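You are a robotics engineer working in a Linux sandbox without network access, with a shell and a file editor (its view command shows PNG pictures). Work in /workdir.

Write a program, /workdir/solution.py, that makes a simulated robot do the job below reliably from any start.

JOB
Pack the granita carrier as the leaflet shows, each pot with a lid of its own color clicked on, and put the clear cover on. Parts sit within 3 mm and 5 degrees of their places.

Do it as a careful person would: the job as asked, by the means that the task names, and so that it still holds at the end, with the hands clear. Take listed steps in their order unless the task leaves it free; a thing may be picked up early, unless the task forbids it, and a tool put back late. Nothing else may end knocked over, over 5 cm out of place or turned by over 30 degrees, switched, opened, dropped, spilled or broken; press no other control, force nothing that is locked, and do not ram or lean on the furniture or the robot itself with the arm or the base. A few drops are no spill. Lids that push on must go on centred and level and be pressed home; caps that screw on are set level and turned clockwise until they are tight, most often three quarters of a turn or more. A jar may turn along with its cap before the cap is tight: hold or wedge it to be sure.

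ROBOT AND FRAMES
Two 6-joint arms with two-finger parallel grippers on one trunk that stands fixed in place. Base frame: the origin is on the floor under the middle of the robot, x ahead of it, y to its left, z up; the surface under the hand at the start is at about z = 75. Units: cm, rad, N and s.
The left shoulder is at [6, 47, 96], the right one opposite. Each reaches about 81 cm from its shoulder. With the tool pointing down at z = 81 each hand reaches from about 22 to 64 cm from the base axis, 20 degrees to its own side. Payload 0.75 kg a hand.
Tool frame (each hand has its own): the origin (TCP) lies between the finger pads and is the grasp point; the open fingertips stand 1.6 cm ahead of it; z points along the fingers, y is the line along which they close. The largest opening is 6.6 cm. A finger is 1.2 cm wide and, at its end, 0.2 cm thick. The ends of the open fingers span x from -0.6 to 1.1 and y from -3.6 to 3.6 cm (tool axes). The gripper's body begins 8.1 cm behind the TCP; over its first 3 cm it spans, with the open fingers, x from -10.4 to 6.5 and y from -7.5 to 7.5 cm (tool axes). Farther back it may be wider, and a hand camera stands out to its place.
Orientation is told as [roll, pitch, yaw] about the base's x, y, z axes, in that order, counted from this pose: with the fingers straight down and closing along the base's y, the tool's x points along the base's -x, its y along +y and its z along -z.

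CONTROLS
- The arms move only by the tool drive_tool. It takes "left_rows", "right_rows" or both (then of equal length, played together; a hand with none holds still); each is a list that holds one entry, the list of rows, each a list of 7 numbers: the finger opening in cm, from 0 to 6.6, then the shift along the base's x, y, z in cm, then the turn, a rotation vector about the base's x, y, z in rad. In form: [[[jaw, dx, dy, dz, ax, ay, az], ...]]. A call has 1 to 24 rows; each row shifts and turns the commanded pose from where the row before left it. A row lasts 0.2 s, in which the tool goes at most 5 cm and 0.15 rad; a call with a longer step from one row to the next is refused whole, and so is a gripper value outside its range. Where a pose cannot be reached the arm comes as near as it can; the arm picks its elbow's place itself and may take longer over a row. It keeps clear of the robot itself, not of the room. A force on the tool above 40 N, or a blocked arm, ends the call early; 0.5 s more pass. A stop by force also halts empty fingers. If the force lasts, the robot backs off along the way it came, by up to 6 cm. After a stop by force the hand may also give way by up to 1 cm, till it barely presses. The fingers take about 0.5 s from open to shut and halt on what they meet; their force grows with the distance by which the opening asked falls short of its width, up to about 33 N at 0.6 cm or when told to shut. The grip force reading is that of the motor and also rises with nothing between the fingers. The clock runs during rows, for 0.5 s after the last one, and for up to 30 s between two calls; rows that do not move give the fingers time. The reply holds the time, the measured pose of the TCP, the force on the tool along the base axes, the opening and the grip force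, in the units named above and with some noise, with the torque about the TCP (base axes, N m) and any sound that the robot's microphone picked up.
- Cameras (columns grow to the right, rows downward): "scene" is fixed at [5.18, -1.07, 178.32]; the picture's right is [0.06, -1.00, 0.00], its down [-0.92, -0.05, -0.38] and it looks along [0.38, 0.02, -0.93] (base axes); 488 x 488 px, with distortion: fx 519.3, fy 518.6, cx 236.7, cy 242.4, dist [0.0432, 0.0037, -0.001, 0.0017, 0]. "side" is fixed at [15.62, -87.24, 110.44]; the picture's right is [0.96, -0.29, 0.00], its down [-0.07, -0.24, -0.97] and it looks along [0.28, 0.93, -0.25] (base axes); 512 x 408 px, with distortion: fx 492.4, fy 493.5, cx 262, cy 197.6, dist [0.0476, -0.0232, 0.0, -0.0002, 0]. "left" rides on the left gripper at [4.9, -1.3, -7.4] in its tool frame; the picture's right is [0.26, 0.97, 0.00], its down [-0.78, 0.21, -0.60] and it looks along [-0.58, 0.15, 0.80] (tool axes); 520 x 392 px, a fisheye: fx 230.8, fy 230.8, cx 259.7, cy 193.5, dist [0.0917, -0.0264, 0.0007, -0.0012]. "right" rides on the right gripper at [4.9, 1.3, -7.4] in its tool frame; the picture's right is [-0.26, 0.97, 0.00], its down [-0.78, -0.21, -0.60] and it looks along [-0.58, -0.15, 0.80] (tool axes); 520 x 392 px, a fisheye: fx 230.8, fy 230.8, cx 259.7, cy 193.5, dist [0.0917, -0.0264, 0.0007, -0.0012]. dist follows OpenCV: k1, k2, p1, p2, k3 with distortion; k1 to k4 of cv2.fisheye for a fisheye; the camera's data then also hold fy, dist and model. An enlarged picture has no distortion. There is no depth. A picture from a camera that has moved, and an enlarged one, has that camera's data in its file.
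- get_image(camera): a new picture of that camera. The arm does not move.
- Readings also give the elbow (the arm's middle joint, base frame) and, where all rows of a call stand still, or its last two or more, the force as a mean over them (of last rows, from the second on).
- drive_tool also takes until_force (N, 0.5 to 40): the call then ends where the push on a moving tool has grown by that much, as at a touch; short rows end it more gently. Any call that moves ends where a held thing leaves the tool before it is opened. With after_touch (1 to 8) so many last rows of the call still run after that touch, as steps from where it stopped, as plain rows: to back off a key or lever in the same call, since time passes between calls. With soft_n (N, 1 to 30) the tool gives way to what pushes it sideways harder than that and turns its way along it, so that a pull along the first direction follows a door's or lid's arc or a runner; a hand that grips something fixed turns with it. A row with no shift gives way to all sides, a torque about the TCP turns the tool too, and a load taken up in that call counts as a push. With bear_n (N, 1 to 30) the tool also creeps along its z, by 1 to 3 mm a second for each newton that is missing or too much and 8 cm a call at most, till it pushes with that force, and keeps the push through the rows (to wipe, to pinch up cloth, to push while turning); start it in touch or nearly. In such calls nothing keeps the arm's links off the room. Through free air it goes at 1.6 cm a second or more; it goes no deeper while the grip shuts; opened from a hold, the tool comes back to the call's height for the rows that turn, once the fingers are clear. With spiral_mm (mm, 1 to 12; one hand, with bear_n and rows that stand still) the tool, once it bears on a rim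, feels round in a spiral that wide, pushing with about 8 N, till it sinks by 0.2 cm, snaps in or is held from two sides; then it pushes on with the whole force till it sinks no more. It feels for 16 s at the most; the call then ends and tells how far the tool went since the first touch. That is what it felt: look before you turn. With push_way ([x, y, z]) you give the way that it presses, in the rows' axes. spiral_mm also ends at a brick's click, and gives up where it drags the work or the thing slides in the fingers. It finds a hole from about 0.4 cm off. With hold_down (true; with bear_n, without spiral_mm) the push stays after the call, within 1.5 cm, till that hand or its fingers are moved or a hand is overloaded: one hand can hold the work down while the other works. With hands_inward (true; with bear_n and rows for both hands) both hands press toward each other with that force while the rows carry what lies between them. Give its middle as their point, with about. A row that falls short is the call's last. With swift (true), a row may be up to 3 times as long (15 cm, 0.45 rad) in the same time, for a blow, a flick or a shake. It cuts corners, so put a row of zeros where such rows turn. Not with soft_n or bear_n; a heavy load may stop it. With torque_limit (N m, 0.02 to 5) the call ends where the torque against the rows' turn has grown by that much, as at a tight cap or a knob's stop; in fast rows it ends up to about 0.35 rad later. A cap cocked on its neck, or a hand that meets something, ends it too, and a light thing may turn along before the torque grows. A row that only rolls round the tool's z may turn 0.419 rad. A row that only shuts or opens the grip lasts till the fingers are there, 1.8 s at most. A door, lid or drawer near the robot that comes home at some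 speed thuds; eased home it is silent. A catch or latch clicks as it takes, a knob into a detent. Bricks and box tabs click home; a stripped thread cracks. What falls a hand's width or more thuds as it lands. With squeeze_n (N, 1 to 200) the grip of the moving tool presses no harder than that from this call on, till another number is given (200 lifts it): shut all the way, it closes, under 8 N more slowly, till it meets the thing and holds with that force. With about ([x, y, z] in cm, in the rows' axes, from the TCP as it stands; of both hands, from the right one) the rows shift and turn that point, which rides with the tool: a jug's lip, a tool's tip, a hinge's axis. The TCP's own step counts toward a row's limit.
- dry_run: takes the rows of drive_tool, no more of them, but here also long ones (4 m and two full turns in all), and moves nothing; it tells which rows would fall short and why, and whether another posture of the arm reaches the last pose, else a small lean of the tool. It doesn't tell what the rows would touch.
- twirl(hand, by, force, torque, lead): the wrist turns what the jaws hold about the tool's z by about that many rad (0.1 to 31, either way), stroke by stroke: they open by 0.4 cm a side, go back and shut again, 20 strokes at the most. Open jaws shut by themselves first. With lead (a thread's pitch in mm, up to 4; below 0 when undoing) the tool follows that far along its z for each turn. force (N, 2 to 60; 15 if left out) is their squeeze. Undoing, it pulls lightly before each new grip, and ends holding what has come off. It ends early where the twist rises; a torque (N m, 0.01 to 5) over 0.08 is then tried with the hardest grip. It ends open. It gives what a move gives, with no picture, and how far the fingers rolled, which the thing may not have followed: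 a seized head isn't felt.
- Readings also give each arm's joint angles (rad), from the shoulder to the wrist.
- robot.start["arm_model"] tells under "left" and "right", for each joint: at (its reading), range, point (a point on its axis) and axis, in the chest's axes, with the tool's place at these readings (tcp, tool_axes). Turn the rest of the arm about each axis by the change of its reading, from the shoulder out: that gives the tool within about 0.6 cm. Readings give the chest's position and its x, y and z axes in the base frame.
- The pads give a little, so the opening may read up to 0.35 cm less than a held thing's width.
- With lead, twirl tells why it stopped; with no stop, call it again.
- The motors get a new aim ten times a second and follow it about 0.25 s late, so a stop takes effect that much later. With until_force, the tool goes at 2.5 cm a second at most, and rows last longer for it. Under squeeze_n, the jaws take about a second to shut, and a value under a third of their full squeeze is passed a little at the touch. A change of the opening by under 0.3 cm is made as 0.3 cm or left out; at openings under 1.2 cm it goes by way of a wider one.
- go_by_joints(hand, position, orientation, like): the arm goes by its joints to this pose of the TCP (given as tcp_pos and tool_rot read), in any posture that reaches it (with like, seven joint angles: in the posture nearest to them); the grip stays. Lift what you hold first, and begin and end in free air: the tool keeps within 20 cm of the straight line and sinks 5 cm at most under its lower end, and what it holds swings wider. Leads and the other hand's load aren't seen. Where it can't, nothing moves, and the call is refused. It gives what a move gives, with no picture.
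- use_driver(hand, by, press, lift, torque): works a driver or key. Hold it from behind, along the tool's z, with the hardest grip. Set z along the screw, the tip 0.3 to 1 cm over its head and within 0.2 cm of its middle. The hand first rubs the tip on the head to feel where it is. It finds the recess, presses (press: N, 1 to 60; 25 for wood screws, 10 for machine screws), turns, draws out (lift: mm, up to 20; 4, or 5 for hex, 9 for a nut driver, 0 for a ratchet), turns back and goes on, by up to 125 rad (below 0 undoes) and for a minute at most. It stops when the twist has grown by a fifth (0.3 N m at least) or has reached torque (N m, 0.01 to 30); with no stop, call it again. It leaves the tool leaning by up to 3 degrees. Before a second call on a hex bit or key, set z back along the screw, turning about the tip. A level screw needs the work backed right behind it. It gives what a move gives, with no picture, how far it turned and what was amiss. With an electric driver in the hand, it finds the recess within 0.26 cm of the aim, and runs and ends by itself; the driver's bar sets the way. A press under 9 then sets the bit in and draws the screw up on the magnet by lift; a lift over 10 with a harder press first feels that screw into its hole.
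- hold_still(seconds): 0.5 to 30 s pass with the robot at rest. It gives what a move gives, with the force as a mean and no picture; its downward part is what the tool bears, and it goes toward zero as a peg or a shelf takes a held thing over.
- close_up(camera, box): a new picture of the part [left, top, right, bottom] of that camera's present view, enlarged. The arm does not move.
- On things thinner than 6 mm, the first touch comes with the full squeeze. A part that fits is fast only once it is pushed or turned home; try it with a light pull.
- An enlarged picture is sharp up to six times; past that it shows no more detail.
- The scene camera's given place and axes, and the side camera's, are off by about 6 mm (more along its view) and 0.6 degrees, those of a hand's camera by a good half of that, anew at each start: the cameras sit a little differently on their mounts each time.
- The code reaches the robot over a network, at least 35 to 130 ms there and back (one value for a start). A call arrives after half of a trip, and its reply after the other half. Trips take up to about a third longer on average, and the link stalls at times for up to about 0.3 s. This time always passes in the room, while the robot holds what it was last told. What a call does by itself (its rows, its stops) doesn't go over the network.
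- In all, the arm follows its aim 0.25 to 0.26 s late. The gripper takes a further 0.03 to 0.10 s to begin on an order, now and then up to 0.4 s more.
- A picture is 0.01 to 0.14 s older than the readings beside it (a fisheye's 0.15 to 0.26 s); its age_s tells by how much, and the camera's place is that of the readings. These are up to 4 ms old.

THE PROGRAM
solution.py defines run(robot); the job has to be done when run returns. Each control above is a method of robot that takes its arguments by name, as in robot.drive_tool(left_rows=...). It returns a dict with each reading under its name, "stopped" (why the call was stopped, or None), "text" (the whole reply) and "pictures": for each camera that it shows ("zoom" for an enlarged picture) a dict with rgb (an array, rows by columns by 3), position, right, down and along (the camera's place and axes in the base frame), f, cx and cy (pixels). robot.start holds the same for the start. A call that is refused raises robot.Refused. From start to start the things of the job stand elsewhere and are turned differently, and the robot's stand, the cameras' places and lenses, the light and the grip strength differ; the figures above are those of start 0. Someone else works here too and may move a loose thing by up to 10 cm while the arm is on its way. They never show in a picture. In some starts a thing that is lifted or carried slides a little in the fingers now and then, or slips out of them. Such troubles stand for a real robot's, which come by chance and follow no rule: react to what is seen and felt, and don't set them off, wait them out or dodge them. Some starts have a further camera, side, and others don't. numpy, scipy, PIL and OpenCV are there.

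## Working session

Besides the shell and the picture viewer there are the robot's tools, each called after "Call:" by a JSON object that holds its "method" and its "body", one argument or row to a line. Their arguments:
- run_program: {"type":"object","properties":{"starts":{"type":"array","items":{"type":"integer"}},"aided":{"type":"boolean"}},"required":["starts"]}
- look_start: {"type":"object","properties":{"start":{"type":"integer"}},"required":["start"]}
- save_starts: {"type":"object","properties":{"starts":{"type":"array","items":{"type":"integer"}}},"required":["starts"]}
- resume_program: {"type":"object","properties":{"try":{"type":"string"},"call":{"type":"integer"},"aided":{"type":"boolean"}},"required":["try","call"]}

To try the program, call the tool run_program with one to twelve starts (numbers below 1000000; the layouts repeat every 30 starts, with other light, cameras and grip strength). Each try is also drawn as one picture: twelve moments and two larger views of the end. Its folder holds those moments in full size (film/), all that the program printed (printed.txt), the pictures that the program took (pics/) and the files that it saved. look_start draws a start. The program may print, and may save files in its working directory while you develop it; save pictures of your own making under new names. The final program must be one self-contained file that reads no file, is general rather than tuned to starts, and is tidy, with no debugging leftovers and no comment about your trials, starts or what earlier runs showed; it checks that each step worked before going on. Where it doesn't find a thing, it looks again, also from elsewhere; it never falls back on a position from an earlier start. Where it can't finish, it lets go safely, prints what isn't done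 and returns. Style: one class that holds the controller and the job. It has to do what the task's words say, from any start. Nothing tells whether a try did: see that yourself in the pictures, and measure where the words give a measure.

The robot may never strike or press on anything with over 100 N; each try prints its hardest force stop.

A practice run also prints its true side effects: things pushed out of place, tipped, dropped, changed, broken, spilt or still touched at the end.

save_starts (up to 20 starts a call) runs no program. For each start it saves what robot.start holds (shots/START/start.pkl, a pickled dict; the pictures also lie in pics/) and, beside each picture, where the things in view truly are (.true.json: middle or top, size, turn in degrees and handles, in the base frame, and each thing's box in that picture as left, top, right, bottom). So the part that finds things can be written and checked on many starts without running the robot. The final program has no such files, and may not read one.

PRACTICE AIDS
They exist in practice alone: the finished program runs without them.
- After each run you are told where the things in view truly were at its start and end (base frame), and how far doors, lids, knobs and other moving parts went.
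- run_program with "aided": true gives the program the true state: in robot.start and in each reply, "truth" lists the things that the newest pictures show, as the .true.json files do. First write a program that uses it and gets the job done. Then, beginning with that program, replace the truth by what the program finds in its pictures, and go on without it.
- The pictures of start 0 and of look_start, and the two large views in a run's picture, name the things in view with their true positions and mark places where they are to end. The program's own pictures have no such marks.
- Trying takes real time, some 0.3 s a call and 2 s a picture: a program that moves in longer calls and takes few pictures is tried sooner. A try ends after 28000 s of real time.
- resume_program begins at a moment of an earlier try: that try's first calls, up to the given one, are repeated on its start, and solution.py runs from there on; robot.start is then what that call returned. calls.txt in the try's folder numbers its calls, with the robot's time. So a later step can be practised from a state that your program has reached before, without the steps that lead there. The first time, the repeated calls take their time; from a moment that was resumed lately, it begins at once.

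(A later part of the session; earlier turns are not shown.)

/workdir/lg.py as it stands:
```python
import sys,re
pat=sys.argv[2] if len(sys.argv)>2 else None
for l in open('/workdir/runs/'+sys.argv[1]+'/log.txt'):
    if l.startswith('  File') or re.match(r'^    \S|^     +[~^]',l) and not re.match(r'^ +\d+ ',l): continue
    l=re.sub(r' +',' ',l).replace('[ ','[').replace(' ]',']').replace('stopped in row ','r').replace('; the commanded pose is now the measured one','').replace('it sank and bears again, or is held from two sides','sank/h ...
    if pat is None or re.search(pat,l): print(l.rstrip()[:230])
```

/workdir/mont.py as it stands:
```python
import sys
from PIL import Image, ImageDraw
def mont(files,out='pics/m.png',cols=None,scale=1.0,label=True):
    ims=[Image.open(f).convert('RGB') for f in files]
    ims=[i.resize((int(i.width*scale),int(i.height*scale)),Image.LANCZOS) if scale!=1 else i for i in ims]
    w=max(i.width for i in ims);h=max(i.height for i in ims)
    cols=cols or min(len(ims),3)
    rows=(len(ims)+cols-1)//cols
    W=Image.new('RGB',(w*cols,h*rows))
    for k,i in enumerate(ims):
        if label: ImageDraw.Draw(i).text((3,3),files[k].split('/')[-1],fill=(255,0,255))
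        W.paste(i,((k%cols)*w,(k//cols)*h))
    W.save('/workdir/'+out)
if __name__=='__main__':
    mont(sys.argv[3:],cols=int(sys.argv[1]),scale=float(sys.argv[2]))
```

Call:
{"method": "run_program", "body": {
  "starts": [0,1,2,5,7,8,9,10,11,12,13,16]
}}

```text
start 0: the program ran to its end; ended at 1417 s after 1029 calls; force stops 0; side effects: none; picture: runs/028_start0/film.png
truly, at the start (base frame, cm): carrier base middle [52.5, -5.1, 77.1], turned -99.0 degrees; long divider middle [38.1, -2.7, 77.8], turned -92.0 degrees; short divider middle [33.5, 4.1, 77.8], turned -92.0 degrees; freezer pack middle [40.1, -21.9, 78.1], turned -3.0 degrees; short divider middle [33.1, -9.1, 77.8], turned -92.0 degrees; freezer pack middle [55.3, -22.1, 78.1], turned -1.0 degrees; spoon packet middle [28.3, -17.0, 77.8], turned -97.0 degrees; granita pot middle [49.7, 24.2, 77.7], turned -93.0 degrees; granita pot middle [62.3, 16.7, 77.7], turned 164.0 degrees; granita pot middle [53.9, 38.8, 77.7], turned -65.0 degrees; granita pot middle [52.1, 17.1, 77.7], turned -83.0 degrees; granita pot middle [56.8, 26.6, 77.7], turned 162.0 degrees; granita pot middle [70.5, 21.2, 77.7], turned 48.0 degrees; carrier cover middle [44.7, -34.5, 79.3], turned -2.0 degrees; pot lid middle [42.4, 39.1, 75.8], turned -5.0 degrees; pot lid middle [30.5, 17.9, 75.8], turned -89.0 degrees
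truly, at the end (base frame, cm): carrier base middle [51.9, -4.6, 77.1], turned -97.0 degrees; long divider middle [50.9, -4.4, 77.6], turned -97.0 degrees; short divider middle [50.5, -7.4, 77.6], turned 173.0 degrees; freezer pack middle [52.1, 5.7, 79.1], turned 173.0 degrees; short divider middle [51.2, -1.4, 77.6], turned -7.0 degrees; freezer pack middle [49.6, -14.5, 79.1], turned -8.0 degrees; spoon packet middle [58.0, -5.2, 78.8], turned 83.0 degrees; granita pot middle [54.6, 1.2, 78.7], turned 120.0 degrees; granita pot middle [53.9, -4.9, 78.7], turned 127.0 degrees; granita pot middle [48.6, 1.8, 78.7], turned -102.0 degrees; granita pot middle [53.1, -10.8, 78.7], turned -31.0 degrees; granita pot middle [48.0, -4.1, 78.7], turned 176.0 degrees; granita pot middle [47.1, -9.9, 78.7], turned -29.0 degrees; carrier cover middle [52.1, -4.5, 82.5], turned -97.0 degrees; pot lid middle [48.0, -4.1, 81.7], turned 27.0 degrees; pot lid middle [53.9, -4.9, 81.7], turned -128.0 degrees

start 1: the program ran to its end; ended at 1208 s after 879 calls; force stops 0; side effects: none; picture: runs/028_start1/film.png
truly, at the start (base frame, cm): carrier base middle [49.5, -2.2, 77.1], turned -90.0 degrees; long divider middle [34.4, -10.0, 77.8], turned -84.0 degrees; short divider middle [29.0, -3.9, 77.8], turned -84.0 degrees; freezer pack middle [56.3, -19.8, 78.1], turned 165.0 degrees; short divider middle [30.3, -17.0, 77.8], turned -84.0 degrees; freezer pack middle [63.1, -9.3, 78.1], turned -86.0 degrees; spoon packet middle [30.2, -38.6, 77.8], turned 129.0 degrees; granita pot middle [49.3, 25.6, 77.7], turned 178.0 degrees; granita pot middle [59.8, 15.6, 77.7], turned 109.0 degrees; granita pot middle [62.5, 40.3, 77.7], turned -11.0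 degrees; granita pot middle [48.6, 17.4, 77.7], turned -29.0 degrees; granita pot middle [71.9, 25.5, 77.7], turned 115.0 degrees; granita pot middle [56.8, 24.9, 77.7], turned -112.0 degrees; carrier cover middle [49.6, -35.3, 79.3], turned 2.0 degrees; pot lid middle [38.9, 36.0, 75.8], turned -60.0 degrees; pot lid middle [32.1, 12.1, 75.8], turned -91.0 degrees
truly, at the end (base frame, cm): carrier base middle [49.5, -2.2, 77.1], turned -90.0 degrees; long divider middle [48.4, -2.2, 77.6], turned -90.0 degrees; short divider middle [48.4, -5.2, 77.6], turned 180.0 degrees; freezer pack middle [48.5, -12.4, 79.1], turned -180.0 degrees; short divider middle [48.5, 0.8, 77.6], turned 0.0 degrees; freezer pack middle [48.5, 8.0, 79.1], turned -180.0 degrees; spoon packet middle [55.6, -2.1, 78.8], turned -90.0 degrees; granita pot middle [45.5, -2.2, 78.7], turned -161.0 degrees; granita pot middle [45.3, -8.2, 78.7], turned 118.0 degrees; granita pot middle [51.3, -8.1, 78.7], turned -2.0 degrees; granita pot middle [45.5, 3.9, 78.7], turned -60.0 degrees; granita pot middle [51.5, 3.7, 78.7], turned 55.0 degrees; granita pot middle [51.4, -2.3, 78.7], turned -168.0 degrees; carrier cover middle [49.6, -2.2, 82.5], turned 90.0 degrees; pot lid middle [51.5, 3.7, 81.7], turned -31.0 degrees; pot lid middle [45.3, -8.2, 81.7], turned -12.0 degrees

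start 2: the program ran to its end; ended at 1232 s after 845 calls; force stops 1, the hardest at 40 N; side effects: cc pot3 is still touched; picture: runs/028_start2/film.png
truly, at the start (base frame, cm): carrier base middle [58.5, -5.8, 77.1], turned -85.0 degrees; long divider middle [44.7, -3.6, 77.8], turned -89.0 degrees; short divider middle [39.8, 3.0, 77.8], turned -89.0 degrees; freezer pack middle [30.7, -35.8, 78.1], turned -89.0 degrees; short divider middle [39.9, -10.2, 77.8], turned -89.0 degrees; freezer pack middle [61.3, -25.2, 78.1], turned 3.0 degrees; spoon packet middle [38.1, -33.0, 77.8], turned 101.0 degrees; granita pot middle [55.7, 25.9, 77.7], turned -106.0 degrees; granita pot middle [65.7, 15.5, 77.7], turned -20.0 degrees; granita pot middle [73.1, 38.0, 77.7], turned 8.0 degrees; granita pot middle [56.0, 17.1, 77.7], turned -110.0 degrees; granita pot middle [53.4, 32.9, 77.7], turned -90.0 degrees; granita pot middle [72.1, 28.8, 77.7], turned -106.0 degrees; carrier cover middle [63.0, -36.3, 79.3], turned 0.0 degrees; pot lid middle [44.1, 37.1, 75.8], turned 44.0 degrees; pot lid middle [34.5, 17.2, 75.8], turned -88.0 degrees
truly, at the end (base frame, cm): carrier base middle [51.8, -4.0, 77.1], turned -73.0 degrees; long divider middle [50.8, -4.3, 77.6], turned -73.0 degrees; short divider middle [51.7, -7.1, 77.6], turned -163.0 degrees; freezer pack middle [47.4, 5.5, 80.5], turned -162.0 degrees; short divider middle [58.2, -7.8, 79.3], turned -168.0 degrees; freezer pack middle [53.9, -13.9, 79.1], turned 17.0 degrees; spoon packet middle [57.5, -2.1, 80.9], turned 106.0 degrees; granita pot middle [55.7, 25.9, 77.7], turned -106.0 degrees; granita pot middle [65.7, 15.5, 77.7], turned -20.0 degrees; granita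 pot middle [73.1, 38.0, 77.7], turned 8.0 degrees; granita pot middle [34.9, -0.3, 79.8], turned -139.0 degrees; granita pot middle [53.4, 32.9, 77.7], turned -90.0 degrees; granita pot middle [72.1, 28.8, 77.7], turned -106.0 degrees; carrier cover middle [63.0, -36.3, 79.3], turned 0.0 degrees; pot lid middle [44.1, 37.1, 75.8], turned 44.0 degrees; pot lid middle [34.5, 17.2, 75.8], turned -88.0 degrees
The left hand could not be cleared: the green pot did not go into place.
Gave up: the carrier and the leaflet are not both to be found. Not packed: green pot, red pot, red pot, yellow pot, yellow pot, green pot, green lid, red lid, red lid, yellow lid, yellow lid, green lid, cover.

start 5: the program ran to its end; ended at 1446 s after 1002 calls; force stops 0; side effects: none; picture: runs/028_start5/film.png
truly, at the start (base frame, cm): carrier base middle [51.3, -13.9, 77.1], turned -79.0 degrees; long divider middle [36.9, -13.0, 77.8], turned -90.0 degrees; short divider middle [32.1, -6.4, 77.8], turned -90.0 degrees; freezer pack middle [40.1, -31.5, 78.1], turned 172.0 degrees; short divider middle [32.1, -19.6, 77.8], turned -90.0 degrees; freezer pack middle [54.7, -30.8, 78.1], turned -5.0 degrees; spoon packet middle [33.5, -42.5, 77.8], turned 92.0 degrees; granita pot middle [60.7, 30.4, 77.7], turned -150.0 degrees; granita pot middle [59.3, 12.1, 77.7], turned 84.0 degrees; granita pot middle [74.6, 20.4, 77.7], turned -102.0 degrees; granita pot middle [49.7, 9.8, 77.7], turned -168.0 degrees; granita pot middle [50.1, 28.3, 77.7], turned -87.0 degrees; granita pot middle [61.3, 22.6, 77.7], turned -68.0 degrees; carrier cover middle [49.5, -43.9, 79.3], turned -1.0 degrees; pot lid middle [49.0, 18.3, 75.8], turned 6.0 degrees; pot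 lid middle [29.7, 6.0, 75.8], turned 142.0 degrees
truly, at the end (base frame, cm): carrier base middle [51.3, -13.8, 77.1], turned -79.0 degrees; long divider middle [50.3, -14.0, 77.6], turned -79.0 degrees; short divider middle [50.8, -17.0, 77.6], turned -169.0 degrees; freezer pack middle [48.4, -3.9, 79.1], turned -169.0 degrees; short divider middle [49.7, -11.1, 77.6], turned -169.0 degrees; freezer pack middle [52.3, -24.1, 79.1], turned 11.0 degrees; spoon packet middle [57.3, -12.8, 78.8], turned -79.0 degrees; granita pot middle [52.1, -7.6, 78.7], turned -126.0 degrees; granita pot middle [53.1, -13.6, 78.7], turned 24.0 degrees; granita pot middle [46.2, -8.7, 78.7], turned -7.0 degrees; granita pot middle [54.3, -19.4, 78.7], turned 123.0 degrees; granita pot middle [47.3, -14.7, 78.7], turned 152.0 degrees; granita pot middle [48.3, -20.6, 78.7], turned -139.0 degrees; carrier cover middle [51.4, -13.8, 82.5], turned 100.0 degrees; pot lid middle [52.1, -7.6, 81.7], turned -34.0 degrees; pot lid middle [48.3, -20.6, 81.7], turned 32.0 degrees

start 7: the program ran to its end; ended at 1372 s after 933 calls; force stops 0; side effects: none; picture: runs/028_start7/film.png
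truly, at the start (base frame, cm): carrier base middle [49.0, -15.4, 77.1], turned -91.0 degrees; long divider middle [36.9, -13.0, 77.8], turned -90.0 degrees; short divider middle [32.1, -6.4, 77.8], turned -90.0 degrees; freezer pack middle [27.3, -19.7, 78.1], turned 84.0 degrees; short divider middle [32.1, -19.6, 77.8], turned -90.0 degrees; freezer pack middle [54.2, -32.8, 78.1], turned -2.0 degrees; spoon packet middle [39.6, -32.6, 77.8], turned -9.0 degrees; granita pot middle [50.2, 13.7, 77.7], turned -115.0 degrees; granita pot middle [58.7, 6.9, 77.7], turned -127.0 degrees; granita pot middle [76.4, 25.3, 77.7], turned 163.0 degrees; granita pot middle [48.8, 5.4, 77.7], turned -88.0 degrees; granita pot middle [47.8, 23.8, 77.7], turned -79.0 degrees; granita pot middle [67.0, 13.1, 77.7], turned 63.0 degrees; carrier cover middle [42.7, -46.7, 79.3], turned 4.0 degrees; pot lid middle [40.5, 23.5, 75.8], turned -90.0 degrees; pot lid middle [32.8, 6.2, 75.8], turned -103.0 degrees
truly, at the end (base frame, cm): carrier base middle [49.0, -15.4, 77.1], turned -91.0 degrees; long divider middle [47.9, -15.4, 77.6], turned -91.0 degrees; short divider middle [47.8, -18.4, 77.6], turned 178.0 degrees; freezer pack middle [48.2, -5.1, 79.1], turned 179.0 degrees; short divider middle [47.9, -12.4, 77.6], turned 178.0 degrees; freezer pack middle [47.8, -25.6, 79.1], turned -1.0 degrees; spoon packet middle [55.1, -15.5, 78.8], turned 89.0 degrees; granita pot middle [51.1, -9.6, 78.7], turned -144.0 degrees; granita pot middle [44.7, -21.4, 78.7], turned 152.0 degrees; granita pot middle [45.0, -9.3, 78.7], turned 81.0 degrees; granita pot middle [50.7, -21.5, 78.7], turned -178.0 degrees; granita pot middle [44.9, -15.4, 78.7], turned 132.0 degrees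; granita pot middle [50.8, -15.5, 78.7], turned 2.0 degrees; carrier cover middle [49.0, -15.4, 82.5], turned 89.0 degrees; pot lid middle [51.1, -9.6, 81.7], turned -132.0 degrees; pot lid middle [44.7, -21.4, 81.7], turned 147.0 degrees

start 8: the program ran to its end; ended at 1371 s after 987 calls; force stops 0; side effects: none; picture: runs/028_start8/film.png
truly, at the start (base frame, cm): carrier base middle [52.2, 2.2, 77.1], turned -93.0 degrees; long divider middle [39.4, -0.8, 77.8], turned -90.0 degrees; short divider middle [34.6, 5.8, 77.8], turned -90.0 degrees; freezer pack middle [34.2, -18.1, 78.1], turned 173.0 degrees; short divider middle [34.6, -7.4, 77.8], turned -90.0 degrees; freezer pack middle [56.6, -15.2, 78.1], turned -13.0 degrees; spoon packet middle [28.7, -30.5, 77.8], turned -95.0 degrees; granita pot middle [64.5, 43.9, 77.7], turned -135.0 degrees; granita pot middle [60.0, 21.2, 77.7], turned -86.0 degrees; granita pot middle [68.3, 31.2, 77.7], turned -10.0 degrees; granita pot middle [50.9, 20.1, 77.7], turned -92.0 degrees; granita pot middle [56.0, 42.6, 77.7], turned -90.0 degrees; granita pot middle [48.0, 31.9, 77.7], turned 84.0 degrees; carrier cover middle [52.2, -30.5, 79.3], turned -4.0 degrees; pot lid middle [41.0, 35.6, 75.8], turned -92.0 degrees; pot lid middle [31.7, 19.7, 75.8], turned -77.0 degrees
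truly, at the end (base frame, cm): carrier base middle [52.2, 2.2, 77.1], turned -93.0 degrees; long divider middle [51.1, 2.3, 77.6], turned -93.0 degrees; short divider middle [50.9, -0.7, 77.6], turned 177.0 degrees; freezer pack middle [51.5, 12.5, 79.1], turned -2.0 degrees; short divider middle [51.2, 5.3, 77.6], turned -3.0 degrees; freezer pack middle [50.7, -7.8, 79.1], turned -3.0 degrees; spoon packet middle [58.2, 1.8, 78.8], turned 87.0 degrees; granita pot middle [54.4, 8.2, 78.7], turned 152.0 degrees; granita pot middle [54.0, 2.2, 78.7], turned -77.0 degrees; granita pot middle [53.7, -3.9, 78.7], turned -23.0 degrees; granita pot middle [48.4, 8.5, 78.7], turned -135.0 degrees; granita pot middle [48.2, 2.5, 78.7], turned -95.0 degrees; granita pot middle [47.8, -3.5, 78.7], turned 101.0 degrees; carrier cover middle [52.3, 2.2, 82.5], turned 87.0 degrees; pot lid middle [48.2, 2.5, 81.7], turned -54.0 degrees; pot lid middle [54.0, 2.2, 81.7], turned -12.0 degrees
Gave up: the carrier and the leaflet are not both to be found. Not packed: cover.

start 9: the program ran to its end; ended at 125 s after 135 calls; force stops 0; side effects: none; picture: runs/028_start9/film.png
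truly, at the start (base frame, cm): carrier base middle [53.9, -14.9, 77.1], turned -99.0 degrees; long divider middle [36.3, -14.8, 77.8], turned -91.0 degrees; short divider middle [31.7, -8.1, 77.8], turned -91.0 degrees; freezer pack middle [38.6, -33.7, 78.1], turned 5.0 degrees; short divider middle [31.4, -21.3, 77.8], turned -91.0 degrees; freezer pack middle [53.8, -33.9, 78.1], turned 4.0 degrees; spoon packet middle [27.3, -39.2, 77.8], turned 92.0 degrees; granita pot middle [49.1, 20.0, 77.7], turned 156.0 degrees; granita pot middle [57.9, 8.5, 77.7], turned -176.0 degrees; granita pot middle [57.2, 18.1, 77.7], turned -96.0 degrees; granita pot middle [49.6, 5.1, 77.7], turned -37.0 degrees; granita pot middle [56.7, 25.1, 77.7], turned -87.0 degrees; granita pot middle [65.1, 22.8, 77.7], turned -54.0 degrees; carrier cover middle [47.6, -46.3, 79.3], turned -6.0 degrees; pot lid middle [41.0, 22.4, 75.8], turned -92.0 degrees; pot lid middle [33.3, 4.1, 75.8], turned -94.0 degrees
truly, at the end (base frame, cm): carrier base middle [53.9, -14.9, 77.1], turned -99.0 degrees; long divider middle [36.3, -14.8, 77.8], turned -91.0 degrees; short divider middle [31.7, -8.1, 77.8], turned -91.0 degrees; freezer pack middle [38.6, -33.7, 78.1], turned 5.0 degrees; short divider middle [31.4, -21.3, 77.8], turned -91.0 degrees; freezer pack middle [53.8, -33.9, 78.1], turned 4.0 degrees; spoon packet middle [27.3, -39.2, 77.8], turned 92.0 degrees; granita pot middle [49.1, 20.0, 77.7], turned 156.0 degrees; granita pot middle [57.9, 8.5, 77.7], turned -176.0 degrees; granita pot middle [57.2, 18.1, 77.7], turned -96.0 degrees; granita pot middle [49.6, 5.1, 77.7], turned -37.0 degrees; granita pot middle [56.7, 25.1, 77.7], turned -87.0 degrees; granita pot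 middle [65.1, 22.8, 77.7], turned -54.0 degrees; carrier cover middle [47.6, -46.3, 79.3], turned -6.0 degrees; pot lid middle [41.0, 22.4, 75.8], turned -92.0 degrees; pot lid middle [33.3, 4.1, 75.8], turned -94.0 degrees
Gave up: the leaflet can't be read. Not packed: everything.

start 10: the program ran to its end; ended at 1394 s after 929 calls; force stops 0; side effects: none; picture: runs/028_start10/film.png
truly, at the start (base frame, cm): carrier base middle [52.7, -13.8, 77.1], turned -82.0 degrees; long divider middle [38.3, -14.3, 77.8], turned -89.0 degrees; short divider middle [33.4, -7.7, 77.8], turned -89.0 degrees; freezer pack middle [41.9, -33.2, 78.1], turned 3.0 degrees; short divider middle [33.6, -20.9, 77.8], turned -89.0 degrees; freezer pack middle [54.7, -31.9, 78.1], turned -15.0 degrees; spoon packet middle [29.0, -39.5, 77.8], turned -78.0 degrees; granita pot middle [42.3, 6.9, 77.7], turned 30.0 degrees; granita pot middle [61.9, 4.9, 77.7], turned -77.0 degrees; granita pot middle [71.5, 11.4, 77.7], turned 96.0 degrees; granita pot middle [50.6, 5.7, 77.7], turned -73.0 degrees; granita pot middle [68.5, 27.4, 77.7], turned 130.0 degrees; granita pot middle [60.9, 16.1, 77.7], turned 92.0 degrees; carrier cover middle [49.1, -46.2, 79.3], turned 1.0 degrees; pot lid middle [42.9, 25.7, 75.8], turned 111.0 degrees; pot lid middle [34.5, 3.7, 75.8], turned -91.0 degrees
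truly, at the end (base frame, cm): carrier base middle [52.7, -13.8, 77.1], turned -82.0 degrees; long divider middle [51.6, -13.9, 77.6], turned -83.0 degrees; short divider middle [52.0, -16.9, 77.6], turned -173.0 degrees; freezer pack middle [53.1, -24.0, 79.1], turned 7.0 degrees; short divider middle [51.3, -10.9, 77.6], turned -173.0 degrees; freezer pack middle [50.5, -3.8, 79.1], turned 7.0 degrees; spoon packet middle [58.7, -13.0, 78.8], turned -83.0 degrees; granita pot middle [48.7, -14.3, 78.7], turned -62.0 degrees; granita pot middle [54.5, -13.6, 78.7], turned -169.0 degrees; granita pot middle [47.8, -8.3, 78.7], turned -45.0 degrees; granita pot middle [55.4, -19.5, 78.7], turned -135.0 degrees; granita pot middle [53.8, -7.6, 78.7], turned 127.0 degrees; granita pot middle [49.4, -20.3, 78.7], turned -40.0 degrees; carrier cover middle [52.8, -13.7, 82.5], turned 97.0 degrees; pot lid middle [53.8, -7.6, 81.7], turned 68.0 degrees; pot lid middle [49.4, -20.3, 81.7], turned 146.0 degrees

start 11: the program ran to its end; ended at 1350 s after 963 calls; force stops 0; side effects: none; picture: runs/028_start11/film.png
truly, at the start (base frame, cm): carrier base middle [51.8, -2.0, 77.1], turned -96.0 degrees; long divider middle [36.8, -1.8, 77.8], turned -89.0 degrees; short divider middle [31.9, 4.7, 77.8], turned -89.0 degrees; freezer pack middle [40.7, -23.5, 78.1], turned 15.0 degrees; short divider middle [32.1, -8.5, 77.8], turned -89.0 degrees; freezer pack middle [58.9, -22.8, 78.1], turned 21.0 degrees; spoon packet middle [29.2, -39.0, 77.8], turned 87.0 degrees; granita pot middle [50.4, 27.8, 77.7], turned -103.0 degrees; granita pot middle [59.8, 17.6, 77.7], turned -115.0 degrees; granita pot middle [57.7, 37.9, 77.7],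 turned 44.0 degrees; granita pot middle [51.2, 16.5, 77.7], turned -77.0 degrees; granita pot middle [49.9, 34.5, 77.7], turned -2.0 degrees; granita pot middle [62.2, 28.9, 77.7], turned -104.0 degrees; carrier cover middle [45.7, -37.1, 79.3], turned -2.0 degrees; pot lid middle [43.2, 38.9, 75.8], turned -90.0 degrees; pot lid middle [31.7, 16.5, 75.8], turned -79.0 degrees
truly, at the end (base frame, cm): carrier base middle [51.8, -2.0, 77.1], turned -96.0 degrees; long divider middle [50.7, -1.9, 77.6], turned -96.0 degrees; short divider middle [50.4, -4.9, 77.6], turned 174.0 degrees; freezer pack middle [51.8, 8.2, 79.1], turned 174.0 degrees; short divider middle [51.0, 1.1, 77.6], turned -6.0 degrees; freezer pack middle [49.9, -12.0, 79.1], turned -6.0 degrees; spoon packet middle [57.8, -2.6, 78.8], turned 84.0 degrees; granita pot middle [54.3, 3.8, 78.7], turned -108.0 degrees; granita pot middle [53.7, -2.3, 78.7], turned -89.0 degrees; granita pot middle [53.3, -8.1, 78.7], turned 78.0 degrees; granita pot middle [48.4, 4.4, 78.7], turned -113.0 degrees; granita pot middle [47.8, -1.6, 78.7], turned 14.0 degrees; granita pot middle [47.2, -7.5, 78.7], turned -98.0 degrees; carrier cover middle [51.8, -2.0, 82.5], turned -96.0 degrees; pot lid middle [47.8, -1.6, 81.7], turned -56.0 degrees; pot lid middle [53.7, -2.3, 81.7], turned -106.0 degrees

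start 12: the program ran to its end; ended at 1368 s after 938 calls; force stops 0; side effects: none; picture: runs/028_start12/film.png
truly, at the start (base frame, cm): carrier base middle [56.5, -3.8, 77.1], turned -86.0 degrees; long divider middle [37.6, -5.4, 77.8], turned -90.0 degrees; short divider middle [32.8, 1.2, 77.8], turned -90.0 degrees; freezer pack middle [48.8, -21.9, 78.1], turned -155.0 degrees; short divider middle [32.7, -12.0, 77.8], turned -90.0 degrees; freezer pack middle [66.2, -22.1, 78.1], turned -24.0 degrees; spoon packet middle [34.7, -36.7, 77.8], turned 109.0 degrees; granita pot middle [53.3, 25.2, 77.7], turned -113.0 degrees; granita pot middle [65.2, 14.7, 77.7], turned 24.0 degrees; granita pot middle [66.6, 39.5, 77.7], turned -120.0 degrees; granita pot middle [56.5, 15.6, 77.7], turned -99.0 degrees; granita pot middle [57.7, 35.9, 77.7], turned -110.0 degrees; granita pot middle [73.9, 27.6, 77.7], turned -169.0 degrees; carrier cover middle [51.7, -36.1, 79.3], turned 0.0 degrees; pot lid middle [49.6, 34.9, 75.8], turned -73.0 degrees; pot lid middle [34.9, 14.5, 75.8], turned -95.0 degrees
truly, at the end (base frame, cm): carrier base middle [56.5, -3.8, 77.1], turned -86.0 degrees; long divider middle [55.4, -3.9, 77.6], turned -86.0 degrees; short divider middle [55.6, -6.9, 77.6], turned -176.0 degrees; freezer pack middle [56.3, -14.0, 79.1], turned -176.0 degrees; short divider middle [55.3, -0.9, 77.6], turned -176.0 degrees; freezer pack middle [54.8, 6.2, 79.1], turned -176.0 degrees; spoon packet middle [62.6, -3.4, 78.8], turned -86.0 degrees; granita pot middle [58.0, 2.4, 78.7], turned -115.0 degrees; granita pot middle [52.8, -10.1, 78.7], turned 40.0 degrees; granita pot middle [52.0, 1.9, 78.7], turned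 -164.0 degrees; granita pot middle [58.9, -9.8, 78.7], turned -55.0 degrees; granita pot middle [52.4, -4.1, 78.7], turned -83.0 degrees; granita pot middle [58.5, -3.6, 78.7], turned 156.0 degrees; carrier cover middle [56.6, -3.8, 82.5], turned 94.0 degrees; pot lid middle [52.4, -4.1, 81.7], turned -37.0 degrees; pot lid middle [52.8, -10.1, 81.7], turned -70.0 degrees

start 13: the program ran to its end; ended at 1139 s after 838 calls; force stops 0; side effects: none; picture: runs/028_start13/film.png
truly, at the start (base frame, cm): carrier base middle [51.3, -3.9, 77.1], turned -94.0 degrees; long divider middle [36.7, -2.2, 77.8], turned -90.0 degrees; short divider middle [31.8, 4.4, 77.8], turned -90.0 degrees; freezer pack middle [36.0, -25.8, 78.1], turned 62.0 degrees; short divider middle [31.9, -8.8, 77.8], turned -90.0 degrees; freezer pack middle [59.9, -24.5, 78.1], turned 175.0 degrees; spoon packet middle [33.5, -40.6, 77.8], turned -82.0 degrees; granita pot middle [50.7, 26.9, 77.7], turned 87.0 degrees; granita pot middle [60.1, 28.8, 77.7], turned 127.0 degrees; granita pot middle [63.3, 38.9, 77.7], turned 11.0 degrees; granita pot middle [53.2, 15.4, 77.7], turned -79.0 degrees; granita pot middle [54.1, 39.8, 77.7], turned -118.0 degrees; granita pot middle [61.0, 16.4, 77.7], turned 57.0 degrees; carrier cover middle [55.4, -37.1, 79.3], turned 3.0 degrees; pot lid middle [39.2, 37.6, 75.8], turned 30.0 degrees; pot lid middle [31.8, 17.2, 75.8], turned 82.0 degrees
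truly, at the end (base frame, cm): carrier base middle [51.3, -3.9, 77.1], turned -94.0 degrees; long divider middle [50.2, -3.8, 77.6], turned -94.0 degrees; short divider middle [50.0, -6.8, 77.6], turned 176.0 degrees; freezer pack middle [49.5, -13.9, 79.1], turned -4.0 degrees; short divider middle [50.5, -0.9, 77.6], turned -5.0 degrees; freezer pack middle [50.8, 6.3, 79.1], turned 176.0 degrees; spoon packet middle [57.4, -4.3, 78.8], turned -94.0 degrees; granita pot middle [53.7, 1.9, 78.7], turned -27.0 degrees; granita pot middle [53.1, -4.0, 78.7], turned 63.0 degrees; granita pot middle [47.8, 2.4, 78.7], turned -64.0 degrees; granita pot middle [52.6, -10.1, 78.7], turned -132.0 degrees; granita pot middle [47.3, -3.7, 78.7], turned 160.0 degrees; granita pot middle [46.8, -9.7, 78.7], turned 63.0 degrees; carrier cover middle [51.3, -3.9, 82.5], turned 85.0 degrees; pot lid middle [47.3, -3.7, 81.7], turned -83.0 degrees; pot lid middle [46.8, -9.7, 81.7], turned -22.0 degrees

start 16: the program ran to its end; ended at 1543 s after 1032 calls; force stops 0; side effects: none; picture: runs/028_start16/film.png
truly, at the start (base frame, cm): carrier base middle [57.9, -8.9, 77.1], turned -89.0 degrees; long divider middle [42.9, -8.5, 77.8], turned -91.0 degrees; short divider middle [38.2, -1.8, 77.8], turned -91.0 degrees; freezer pack middle [37.9, -26.7, 78.1], turned -25.0 degrees; short divider middle [37.9, -15.0, 77.8], turned -91.0 degrees; freezer pack middle [62.2, -28.2, 78.1], turned 4.0 degrees; spoon packet middle [35.3, -38.3, 77.8], turned -97.0 degrees; granita pot middle [54.5, 21.9, 77.7], turned 117.0 degrees; granita pot middle [60.9, 9.6, 77.7], turned -136.0 degrees; granita pot middle [70.2, 31.9, 77.7], turned -36.0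 degrees; granita pot middle [69.3, 19.7, 77.7], turned -179.0 degrees; granita pot middle [59.9, 30.1, 77.7], turned -102.0 degrees; granita pot middle [52.9, 8.9, 77.7], turned -75.0 degrees; carrier cover middle [51.8, -41.6, 79.3], turned -4.0 degrees; pot lid middle [51.8, 34.6, 75.8], turned -67.0 degrees; pot lid middle [37.7, 11.6, 75.8], turned -94.0 degrees
truly, at the end (base frame, cm): carrier base middle [57.9, -8.9, 77.1], turned -89.0 degrees; long divider middle [56.9, -8.9, 77.6], turned -89.0 degrees; short divider middle [57.0, -11.8, 77.6], turned -179.0 degrees; freezer pack middle [56.6, 1.4, 79.1], turned 1.0 degrees; short divider middle [56.7, -5.9, 77.6], turned -178.0 degrees; freezer pack middle [57.3, -19.1, 79.1], turned 1.0 degrees; spoon packet middle [64.0, -8.8, 78.8], turned -89.0 degrees; granita pot middle [59.7, -2.8, 78.7], turned 116.0 degrees; granita pot middle [59.7, -8.9, 78.7], turned 96.0 degrees; granita pot middle [60.1, -14.8, 78.7], turned 166.0 degrees; granita pot middle [53.8, -2.9, 78.7], turned 105.0 degrees; granita pot middle [53.9, -9.0, 78.7], turned -61.0 degrees; granita pot middle [54.0, -15.0, 78.7], turned 148.0 degrees; carrier cover middle [57.9, -8.8, 82.5], turned 92.0 degrees; pot lid middle [59.7, -2.8, 81.7], turned -148.0 degrees; pot lid middle [54.0, -15.0, 81.7], turned -83.0 degrees
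```

```bash
cd /workdir; for s in 0 1 5 7 8 9 10 11 12 13 16; do echo "== $s"; python3 lg.py 028_start$s 'FAILED|STOP|END|thud|False' | cut -c1-110 | uniq -f1 | head -5; done; python3 lg.py 028_start2 | awk '$1>=100' | grep -v "aligned\|PACK\|show" | cut -c1-150 | head -60
```

```text
== 0
 208 FAILED the short divider did not go into place
 646 FAILED the green lid is not where it was
1029 END t 1485
== 1
 879 END t 1319
== 5
 581 STOP r6 (right hand): the held thing left the tool
 582 FAILED the yellow pot has slipped out
1002 END t 1465
== 7
 722 FAILED the yellow lid or its place is not where it should be
 933 END t 1426
== 8
 893 FAILED the rack seems to have been moved
 908 FAILED the carrier and the leaflet are not both to be found
 987 END t 1428
== 9
 55 FAILED the leaflet can't be read
 135 END t 348
== 10
 929 END t 1405
== 11
 549 FAILED the rack seems to have been moved
 559 FAILED the red lid is not where it was
 759 FAILED the yellow lid or its place is not where it should be
 963 END t 1454
== 12
 938 END t 1464
== 13
 838 END t 1287
== 16
1032 END t 1511
 105 down [1.56 0.11 -0.1 0.86 -1.01 -1.41] [11.1 2.5 8.5]
 109 obs [] share [0.93] n [640] fix [-0.28 0.1 -0.33 0.46 0.11 0.19] carri [0.67 -2.87 0. 0. -0. -1.06] w 0.99
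 109 RESULT [-0.19 0.04 -0.69 0.19 0.43 0.06] [81.8 -0.8 51. -2. 102.7 -0.7 20.2 6.6]
 113 REVIEW [0.99 0.99] [-0.03 -1.11 0.96]
 113 leg short divider right 30.00 4.80 [57.81 -8.32 76.]
 116 obs [9] share [0.98 0.92] n [96 36] fix [0.03 0.41 0.29 0.17 0.16 0.02] rack [6.58 -0.6 0. 0. -0. 0.11] short [-1. 0.33 -0.01 -1.73 -0. -0.07] w 
 118 obs [10] share [0.98 0.98] n [54 60] fix [-0.03 -0.01 1.24 0.27 0.01 0.] rack [-0.08 0.47 -0. 0. -0. -0.26] short [-0.95 0.55 0.02 2.17 0. 0.27] 
 123 gripped [-0.06 -0.01 -0.08] 0.30
 126 obs [11] share [0.91 0.97] n [21 345] fix [0.08 0.07 0.22 0.23 0.07 0.01] short [1.84 -0. 0.36 -0.28 -0.53 0.32] carri [0.24 -0.33 0. 0. -0. -0.0
 129 obs [12, 13] share [0.95 0.97] n [20 690] fix [0.58 0.41 0.79 0.3 0.16 0.1] short [0.29 0.03 0.09 0.07 -0.42 0.06] carri [-0.24 0.36 -0. -0. -0. 
 150 down [1.43 -0.48 0.78 0.49 -1.14 -0.17] [1.7 -0.4 11.4]
 154 obs [] share [0.96] n [596] fix [0.06 -0.42 0.73 0.46 0.58 0.33] carri [0.42 -0.8 -0. 0. -0. -0.03] w 0.99
 154 RESULT [0.24 0.19 0.62 0.54 0.09 -0.05] [42.5 -0.1 33.6 0.2 42.5 0. 42.7 0.6]
 154 leg short divider right 37.50 6.24 [57.32 -2.38 76.]
 156 obs [16] share [0.96 0.88] n [116 51] fix [0.05 -0.18 0.38 0.55 0.17 -0.01] rack [-2.94 -0.85 -0. 0. -0. 0.13] short [0.12 0.48 -0.01 -1.5 -0. 0.
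 158 obs [17] share [0.98 0.95] n [122 52] fix [-0.04 -0. 0.08 0.64 0.14 0.] rack [-0.02 0.66 0. 0. -0. -0.15] short [0.58 0.22 0. 0.79 0. 0.12] w 2.3
 162 gripped [-0.03 0.06 0.04] 0.30
 165 obs [18] share [0.83 0.93] n [24 380] fix [0.04 0.05 1.11 0.38 0.05 0.02] short [1.33 -0.11 0.35 -1.03 0.64 -0.37] carri [0.2 -0.17 -0. 0. -0. -0
 168 obs [19, 20] share [0.88 0.95] n [49 683] fix [0.64 0.07 1.08 0.29 0.14 0.07] short [-0.89 -0.24 -0.59 -0.42 1.46 -0.35] carri [-0.21 0.23 -0. 0.
 185 down [-0.32 0.97 22.29 1.32 -1.25 0.5] [-13.1 -15.6 5.5]
 187 obs [21, 22] share [0.9 0.9] n [19 549] fix [-0.16 -1.27 1.15 0.66 0.59 0.38] short [0.38 -0.52 -1.03 1.41 -2.09 -0.75] carri [-0.01 -0.02 -0. 0.
 187 part way [-0.88 -0.57 21.13 3.27 -2.77 0.02]
 191 obs [] share [0.96] n [733] fix [0.36 0.13 0.99 0.25 0.12 0.06] carri [0.02 0.02 -0. 0. -0. -0.02] w 0.99
 191 RESULT [-0.96 -0.14 19.12 8.42 2.67 -0.22] [21. 14.3 35.2 19.1 25.1 14.7 23.3 15.1]
 204 pressed [1.39 -0.22 1.39] [13.6 14.1 2.4]
 208 obs [] share [0.96] n [622] fix [-0.02 -0.3 0.45 0.24 -0.12 0.] carri [-0.03 -0.03 -0. 0. -0. 0.02] w 2.99
 208 RESULT [-1.18 -0.26 21.92 7.15 2.73 -0.13] [10.2 -0.4 27.9 21.9 10.3 3.3 11.3 21.3]
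 222 pressed [0.58 1.66 -1.41] [11.4 15.4 6.8]
 226 obs [] share [0.97] n [607] fix [-0.05 -0.13 0.63 0.2 -0.13 -0.04] carri [-0.01 0. -0. 0. -0. 0.01] w 2.99
 226 RESULT [0.03 0.02 5.91 0.19 -0.66 -0.03] [13. 4. 14.4 12.5 15.6 5.9 14.4 10.9]
 239 pressed [2.46 -0.73 13.3] [12.5 11.3 12.9]
 243 obs [] share [0.94] n [595] fix [0.61 -0.11 0.77 0.46 0.22 0.13] carri [-0. 0. -0. 0. -0. -0.02] w 2.99
 243 RESULT [-1.03 -0.13 20.04 4.77 -0.15 -0.11] [6.5 9.2 26. 18.9 33. 19.8 33.4 20.]
 243 leg short divider right 45.00 11.36 [57.32 -2.38 76.]
 245 obs [31] share [0.95 0.67] n [380 39] fix [0.03 0.01 1.13 0.25 0.11 0.] carri [0.07 -0.51 -0. 0. -0. -0.06] short [-0.43 0.27 -0. 0.03 -0. -0.1] 
 247 obs [32] share [0.9 0.74] n [310 39] fix [-0. -0.01 1.41 0.38 0.19 0.] carri [-0.1 0.01 -0. 0. -0. -0.05] short [-0.77 -0.14 -0. 0.96 0. 0.21] w 
 252 gripped [0.05 0.09 -0.02] 0.28
 255 obs [33] share [0.9 0.89] n [28 308] fix [0. 0.07 1.09 0.34 0.14 -0.] short [0.6 0.5 -3.4 -0.31 -3.95 -2.45] carri [0.26 -0.03 -0. 0. -0. 0.06] w
 258 obs [34, 35] share [0.66 0.92] n [44 625] fix [0.06 -0.17 0.9 0.3 0.13 0.03] short [9.88 -0.89 -1.42 -3.38 -2.73 2.97] carri [-0.2 0.51 -0. 0. -0
 267 down [0.88 0.04 21.21 -1.59 0.49 -0.99] [3.9 0.9 8.4]
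 269 obs [36, 37] share [0.73 0.95] n [30 608] fix [0.01 -0.1 1.54 0.48 0.54 0.42] short [3.53 -0.46 2.66 -1.7 -3.81 1.24] carri [-0.06 0. -0. 0. -0. 
 269 part way [4.1 0.22 24.19 -2.87 -3. 0.73]
 273 obs [38, 39] share [0.69 0.96] n [18 714] fix [0.05 0.06 1.23 0.29 0.06 0.26] short [-1.4 -0.56 1.23 1.84 -3.22 -3.38] carri [-0.58 -0.07 -0. 0. 
 291 down [3.26 -0.89 10.67 1.1 -1.48 -1.11] [5.9 3.6 6.3]
 293 obs [40, 41] share [0.92 0.93] n [12 574] fix [0.04 -0.67 0.99 0.65 0.69 0.37] short [-0.89 0.37 -0.03 2.5 -1.6 -0.9] carri [0.04 -0.04 -0. 0. -0
 293 part way [1.87 -1.19 10.11 4.04 -2.29 -1.92]
 297 obs [] share [0.95] n [667] fix [-0.19 -0.07 1.32 0.3 0.37 0.09] carri [0.02 -0. -0. 0. -0. -0.01] w 0.99
 297 RESULT [-0.96 -0.93 11.53 5.28 -0.82 0.08] [24.4 11.5 5.5 12.5 20.4 12.1 16. 13.8]
 316 pressed [-0.74 -6.37 -7.61] [-6.9 -7.7 6.7]
 320 obs [] share [0.95] n [735] fix [0.22 -0.17 0.51 0.27 0.05 -0.03] carri [1.36 -2.84 0. -0. -0. 0.33] w 2.99
 320 RESULT [-0.7 -0.34 7.41 8.45 -0.79 0.22] [5.3 6.7 16.2 7.4 10.1 10.8 8.2 13.1]
 333 pressed [1.51 -0.45 5.3] [-13.5 -14.6 11.4]
 337 obs [] share [0.96] n [732] fix [0.64 0.13 0.62 0.21 0.11 0.1] carri [1.8 -5.11 -0. 0. -0. 0.66] w 2.99
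 337 RESULT [-0.59 0.02 4.89 8.62 -0.63 0.22] [10.3 4.2 14.4 4.9 12.6 5.7 10.3 8.8]
 350 pressed [3.15 -1.2 5.22] [9.1 7.3 13.3]
 354 obs [] share [0.95] n [721] fix [0.52 -0.07 0.74 0.24 0.06 0.12] carri [0.45 -2.88 -0. 0. -0. 0.41] w 2.99
 354 RESULT [-0.01 -0.02 5.4 2.07 -0.22 -0.06] [17.4 2.2 9.5 3.9 19.6 5.4 17.4 10.7]
 354 leg short divider right 37.50 9.44 [56.19 -2.79 76.]
 356 obs [50] share [0.97 0.58] n [429 31] fix [0.03 0.03 0.87 0.29 0.11 0.] carri [0.37 -0.51 -0. 0. -0. -0.15] short [-0.05 -0.42 -0. 0.11 -0. 0.09]
 358 obs [51] share [0.85 0.64] n [202 18] fix [-0.02 -0.03 1.41 0.45 0.51 -0.] carri [-0.52 0.3 -0. 0. -0. -0.12] short [-3.82 -0.51 0.04 -6.3 -0.03 
```

```bash
cd /workdir && python3 lg.py 028_start2 'FAILED|STOP|leg|REVIEW|RESULT|thud|seek' | awk '$1>=354' | cut -c1-120 | uniq -f1| head -40; cd runs/028_start2/dbg; python3 ../../../mont.py 4 0.75 021.jpg 022.jpg 023.jpg 024.jpg 025.jpg 026.jpg 030.jpg 041.jpg; ls /workdir/pics/m.png -la
```

```text
 354 RESULT [-0.01 -0.02 5.4 2.07 -0.22 -0.06] [17.4 2.2 9.5 3.9 19.6 5.4 17.4 10.7]
 354 leg short divider right 37.50 9.44 [56.19 -2.79 76.]
 390 RESULT [0.03 -0.11 10.92 2.04 0.14 -0.08] [7.9 9.2 2.9 11.9 9.3 10.9 8.9 14.4]
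 408 RESULT [-0.05 -0.01 9.81 0.57 -0.04 0.02] [0.5 -0.8 0.3 7.6 1.2 9.8 0.1 11.9]
 425 RESULT [0.12 0.02 -0.95 0.13 0.07 0.02] [0.4 -1. 0.2 7.8 0.1 7.5 0.1 15.4]
 428 REVIEW [0.11 0.19 0.13] [30.12 -10.81 13.91 -171.17 -62.9 50.46]
 428 leg freezer pack right 15.00 4.70 [57.26 -17.3 76.]
 441 FAILED the freezer pack or its place is not where it should be
 444 leg freezer pack right 17.37 5.58 [57.68 -17.34 78.58]
 446 FAILED the freezer pack or its place is not where it should be
 449 leg freezer pack right 20.65 7.36 [57.74 -17.74 76.]
 451 FAILED the freezer pack or its place is not where it should be
 454 leg freezer pack right 20.04 10.05 [57.79 -18. 78.58]
 456 FAILED the freezer pack or its place is not where it should be
 459 leg freezer pack right 24.20 9.08 [32. 3.6 75.]
 470 leg freezer pack right 0.00 7.83 [57.74 -18.73 76.]
 483 FAILED the freezer pack or its place is not where it should be
 486 leg freezer pack right 0.31 9.06 [32. -2.8 75.]
 498 leg freezer pack right 22.50 9.50 [58.07 -19.16 76.]
 539 RESULT [-0.35 1.48 -0.42 -0.23 -0.14 -0.13] [48.1 -0.7 47.2 -0.8 49.1 -0.4 10.3 13.6]
 539 leg freezer pack right 22.50 7.29 [51.93 0.9 76.]
 580 RESULT [-0.09 1.44 -0.43 -0.47 -0.38 -0.46] [62.1 -0.6 63. -0.7 62.1 -0.5 64. -0.4]
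 583 REVIEW [0.91 0.94 0.98] [101.64 -9.48 9.81 -584.36 -54.17 53.98]
 583 leg spoon packet right 22.50 14.70 [61.79 -6.76 78.72]
 642 FAILED the spoon packet did not go into place
 646 leg spoon packet right 19.01 18.01 [32. 3.6 75.]
 657 leg spoon packet left 52.50 17.15 [61.7 -6.79 78.56]
 710 RESULT [-1.46 0.37 17.79 -0.77 -2.28 0.29] [0.9 0.7 6.2 31.9 4.1 8.3 7.6 17.8]
 724 STOP r2 (left hand): the force on the tool passed its limit at 40 N (the readings are from after the stop)
 727 RESULT [-1.75 0.24 7.61 -0.61 -1.01 -0.17] [2.6 1.5 6.5 18.1 7.6 7.6 2.3 18.]
 739 RESULT [0.36 -0.11 -10.13 0.36 -4.3 0.31] [6.3 -10.1 2.9 17.3 3. 17.7 2.7 22.2]
 743 REVIEW [0.09 0.28] [0.02 5.99 0.11]
 743 leg green pot left 15.00 11.30 [35.2 10. 75.]
 760 FAILED the green pot did not go into place
 764 seek carrier 0.30 [0. 0.] 0.00
 771 FAILED the carrier and the leaflet are not both to be found
 775 seek carrier 0.30 [0. 0.] 0.00
 782 FAILED the carrier and the leaflet are not both to be found
 786 seek carrier 0.30 [0. 0.] 0.00
 793 FAILED the carrier and the leaflet are not both to be found
-rw-r--r-- 1 agent agent 1626779 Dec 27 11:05 /workdir/pics/m.png
```

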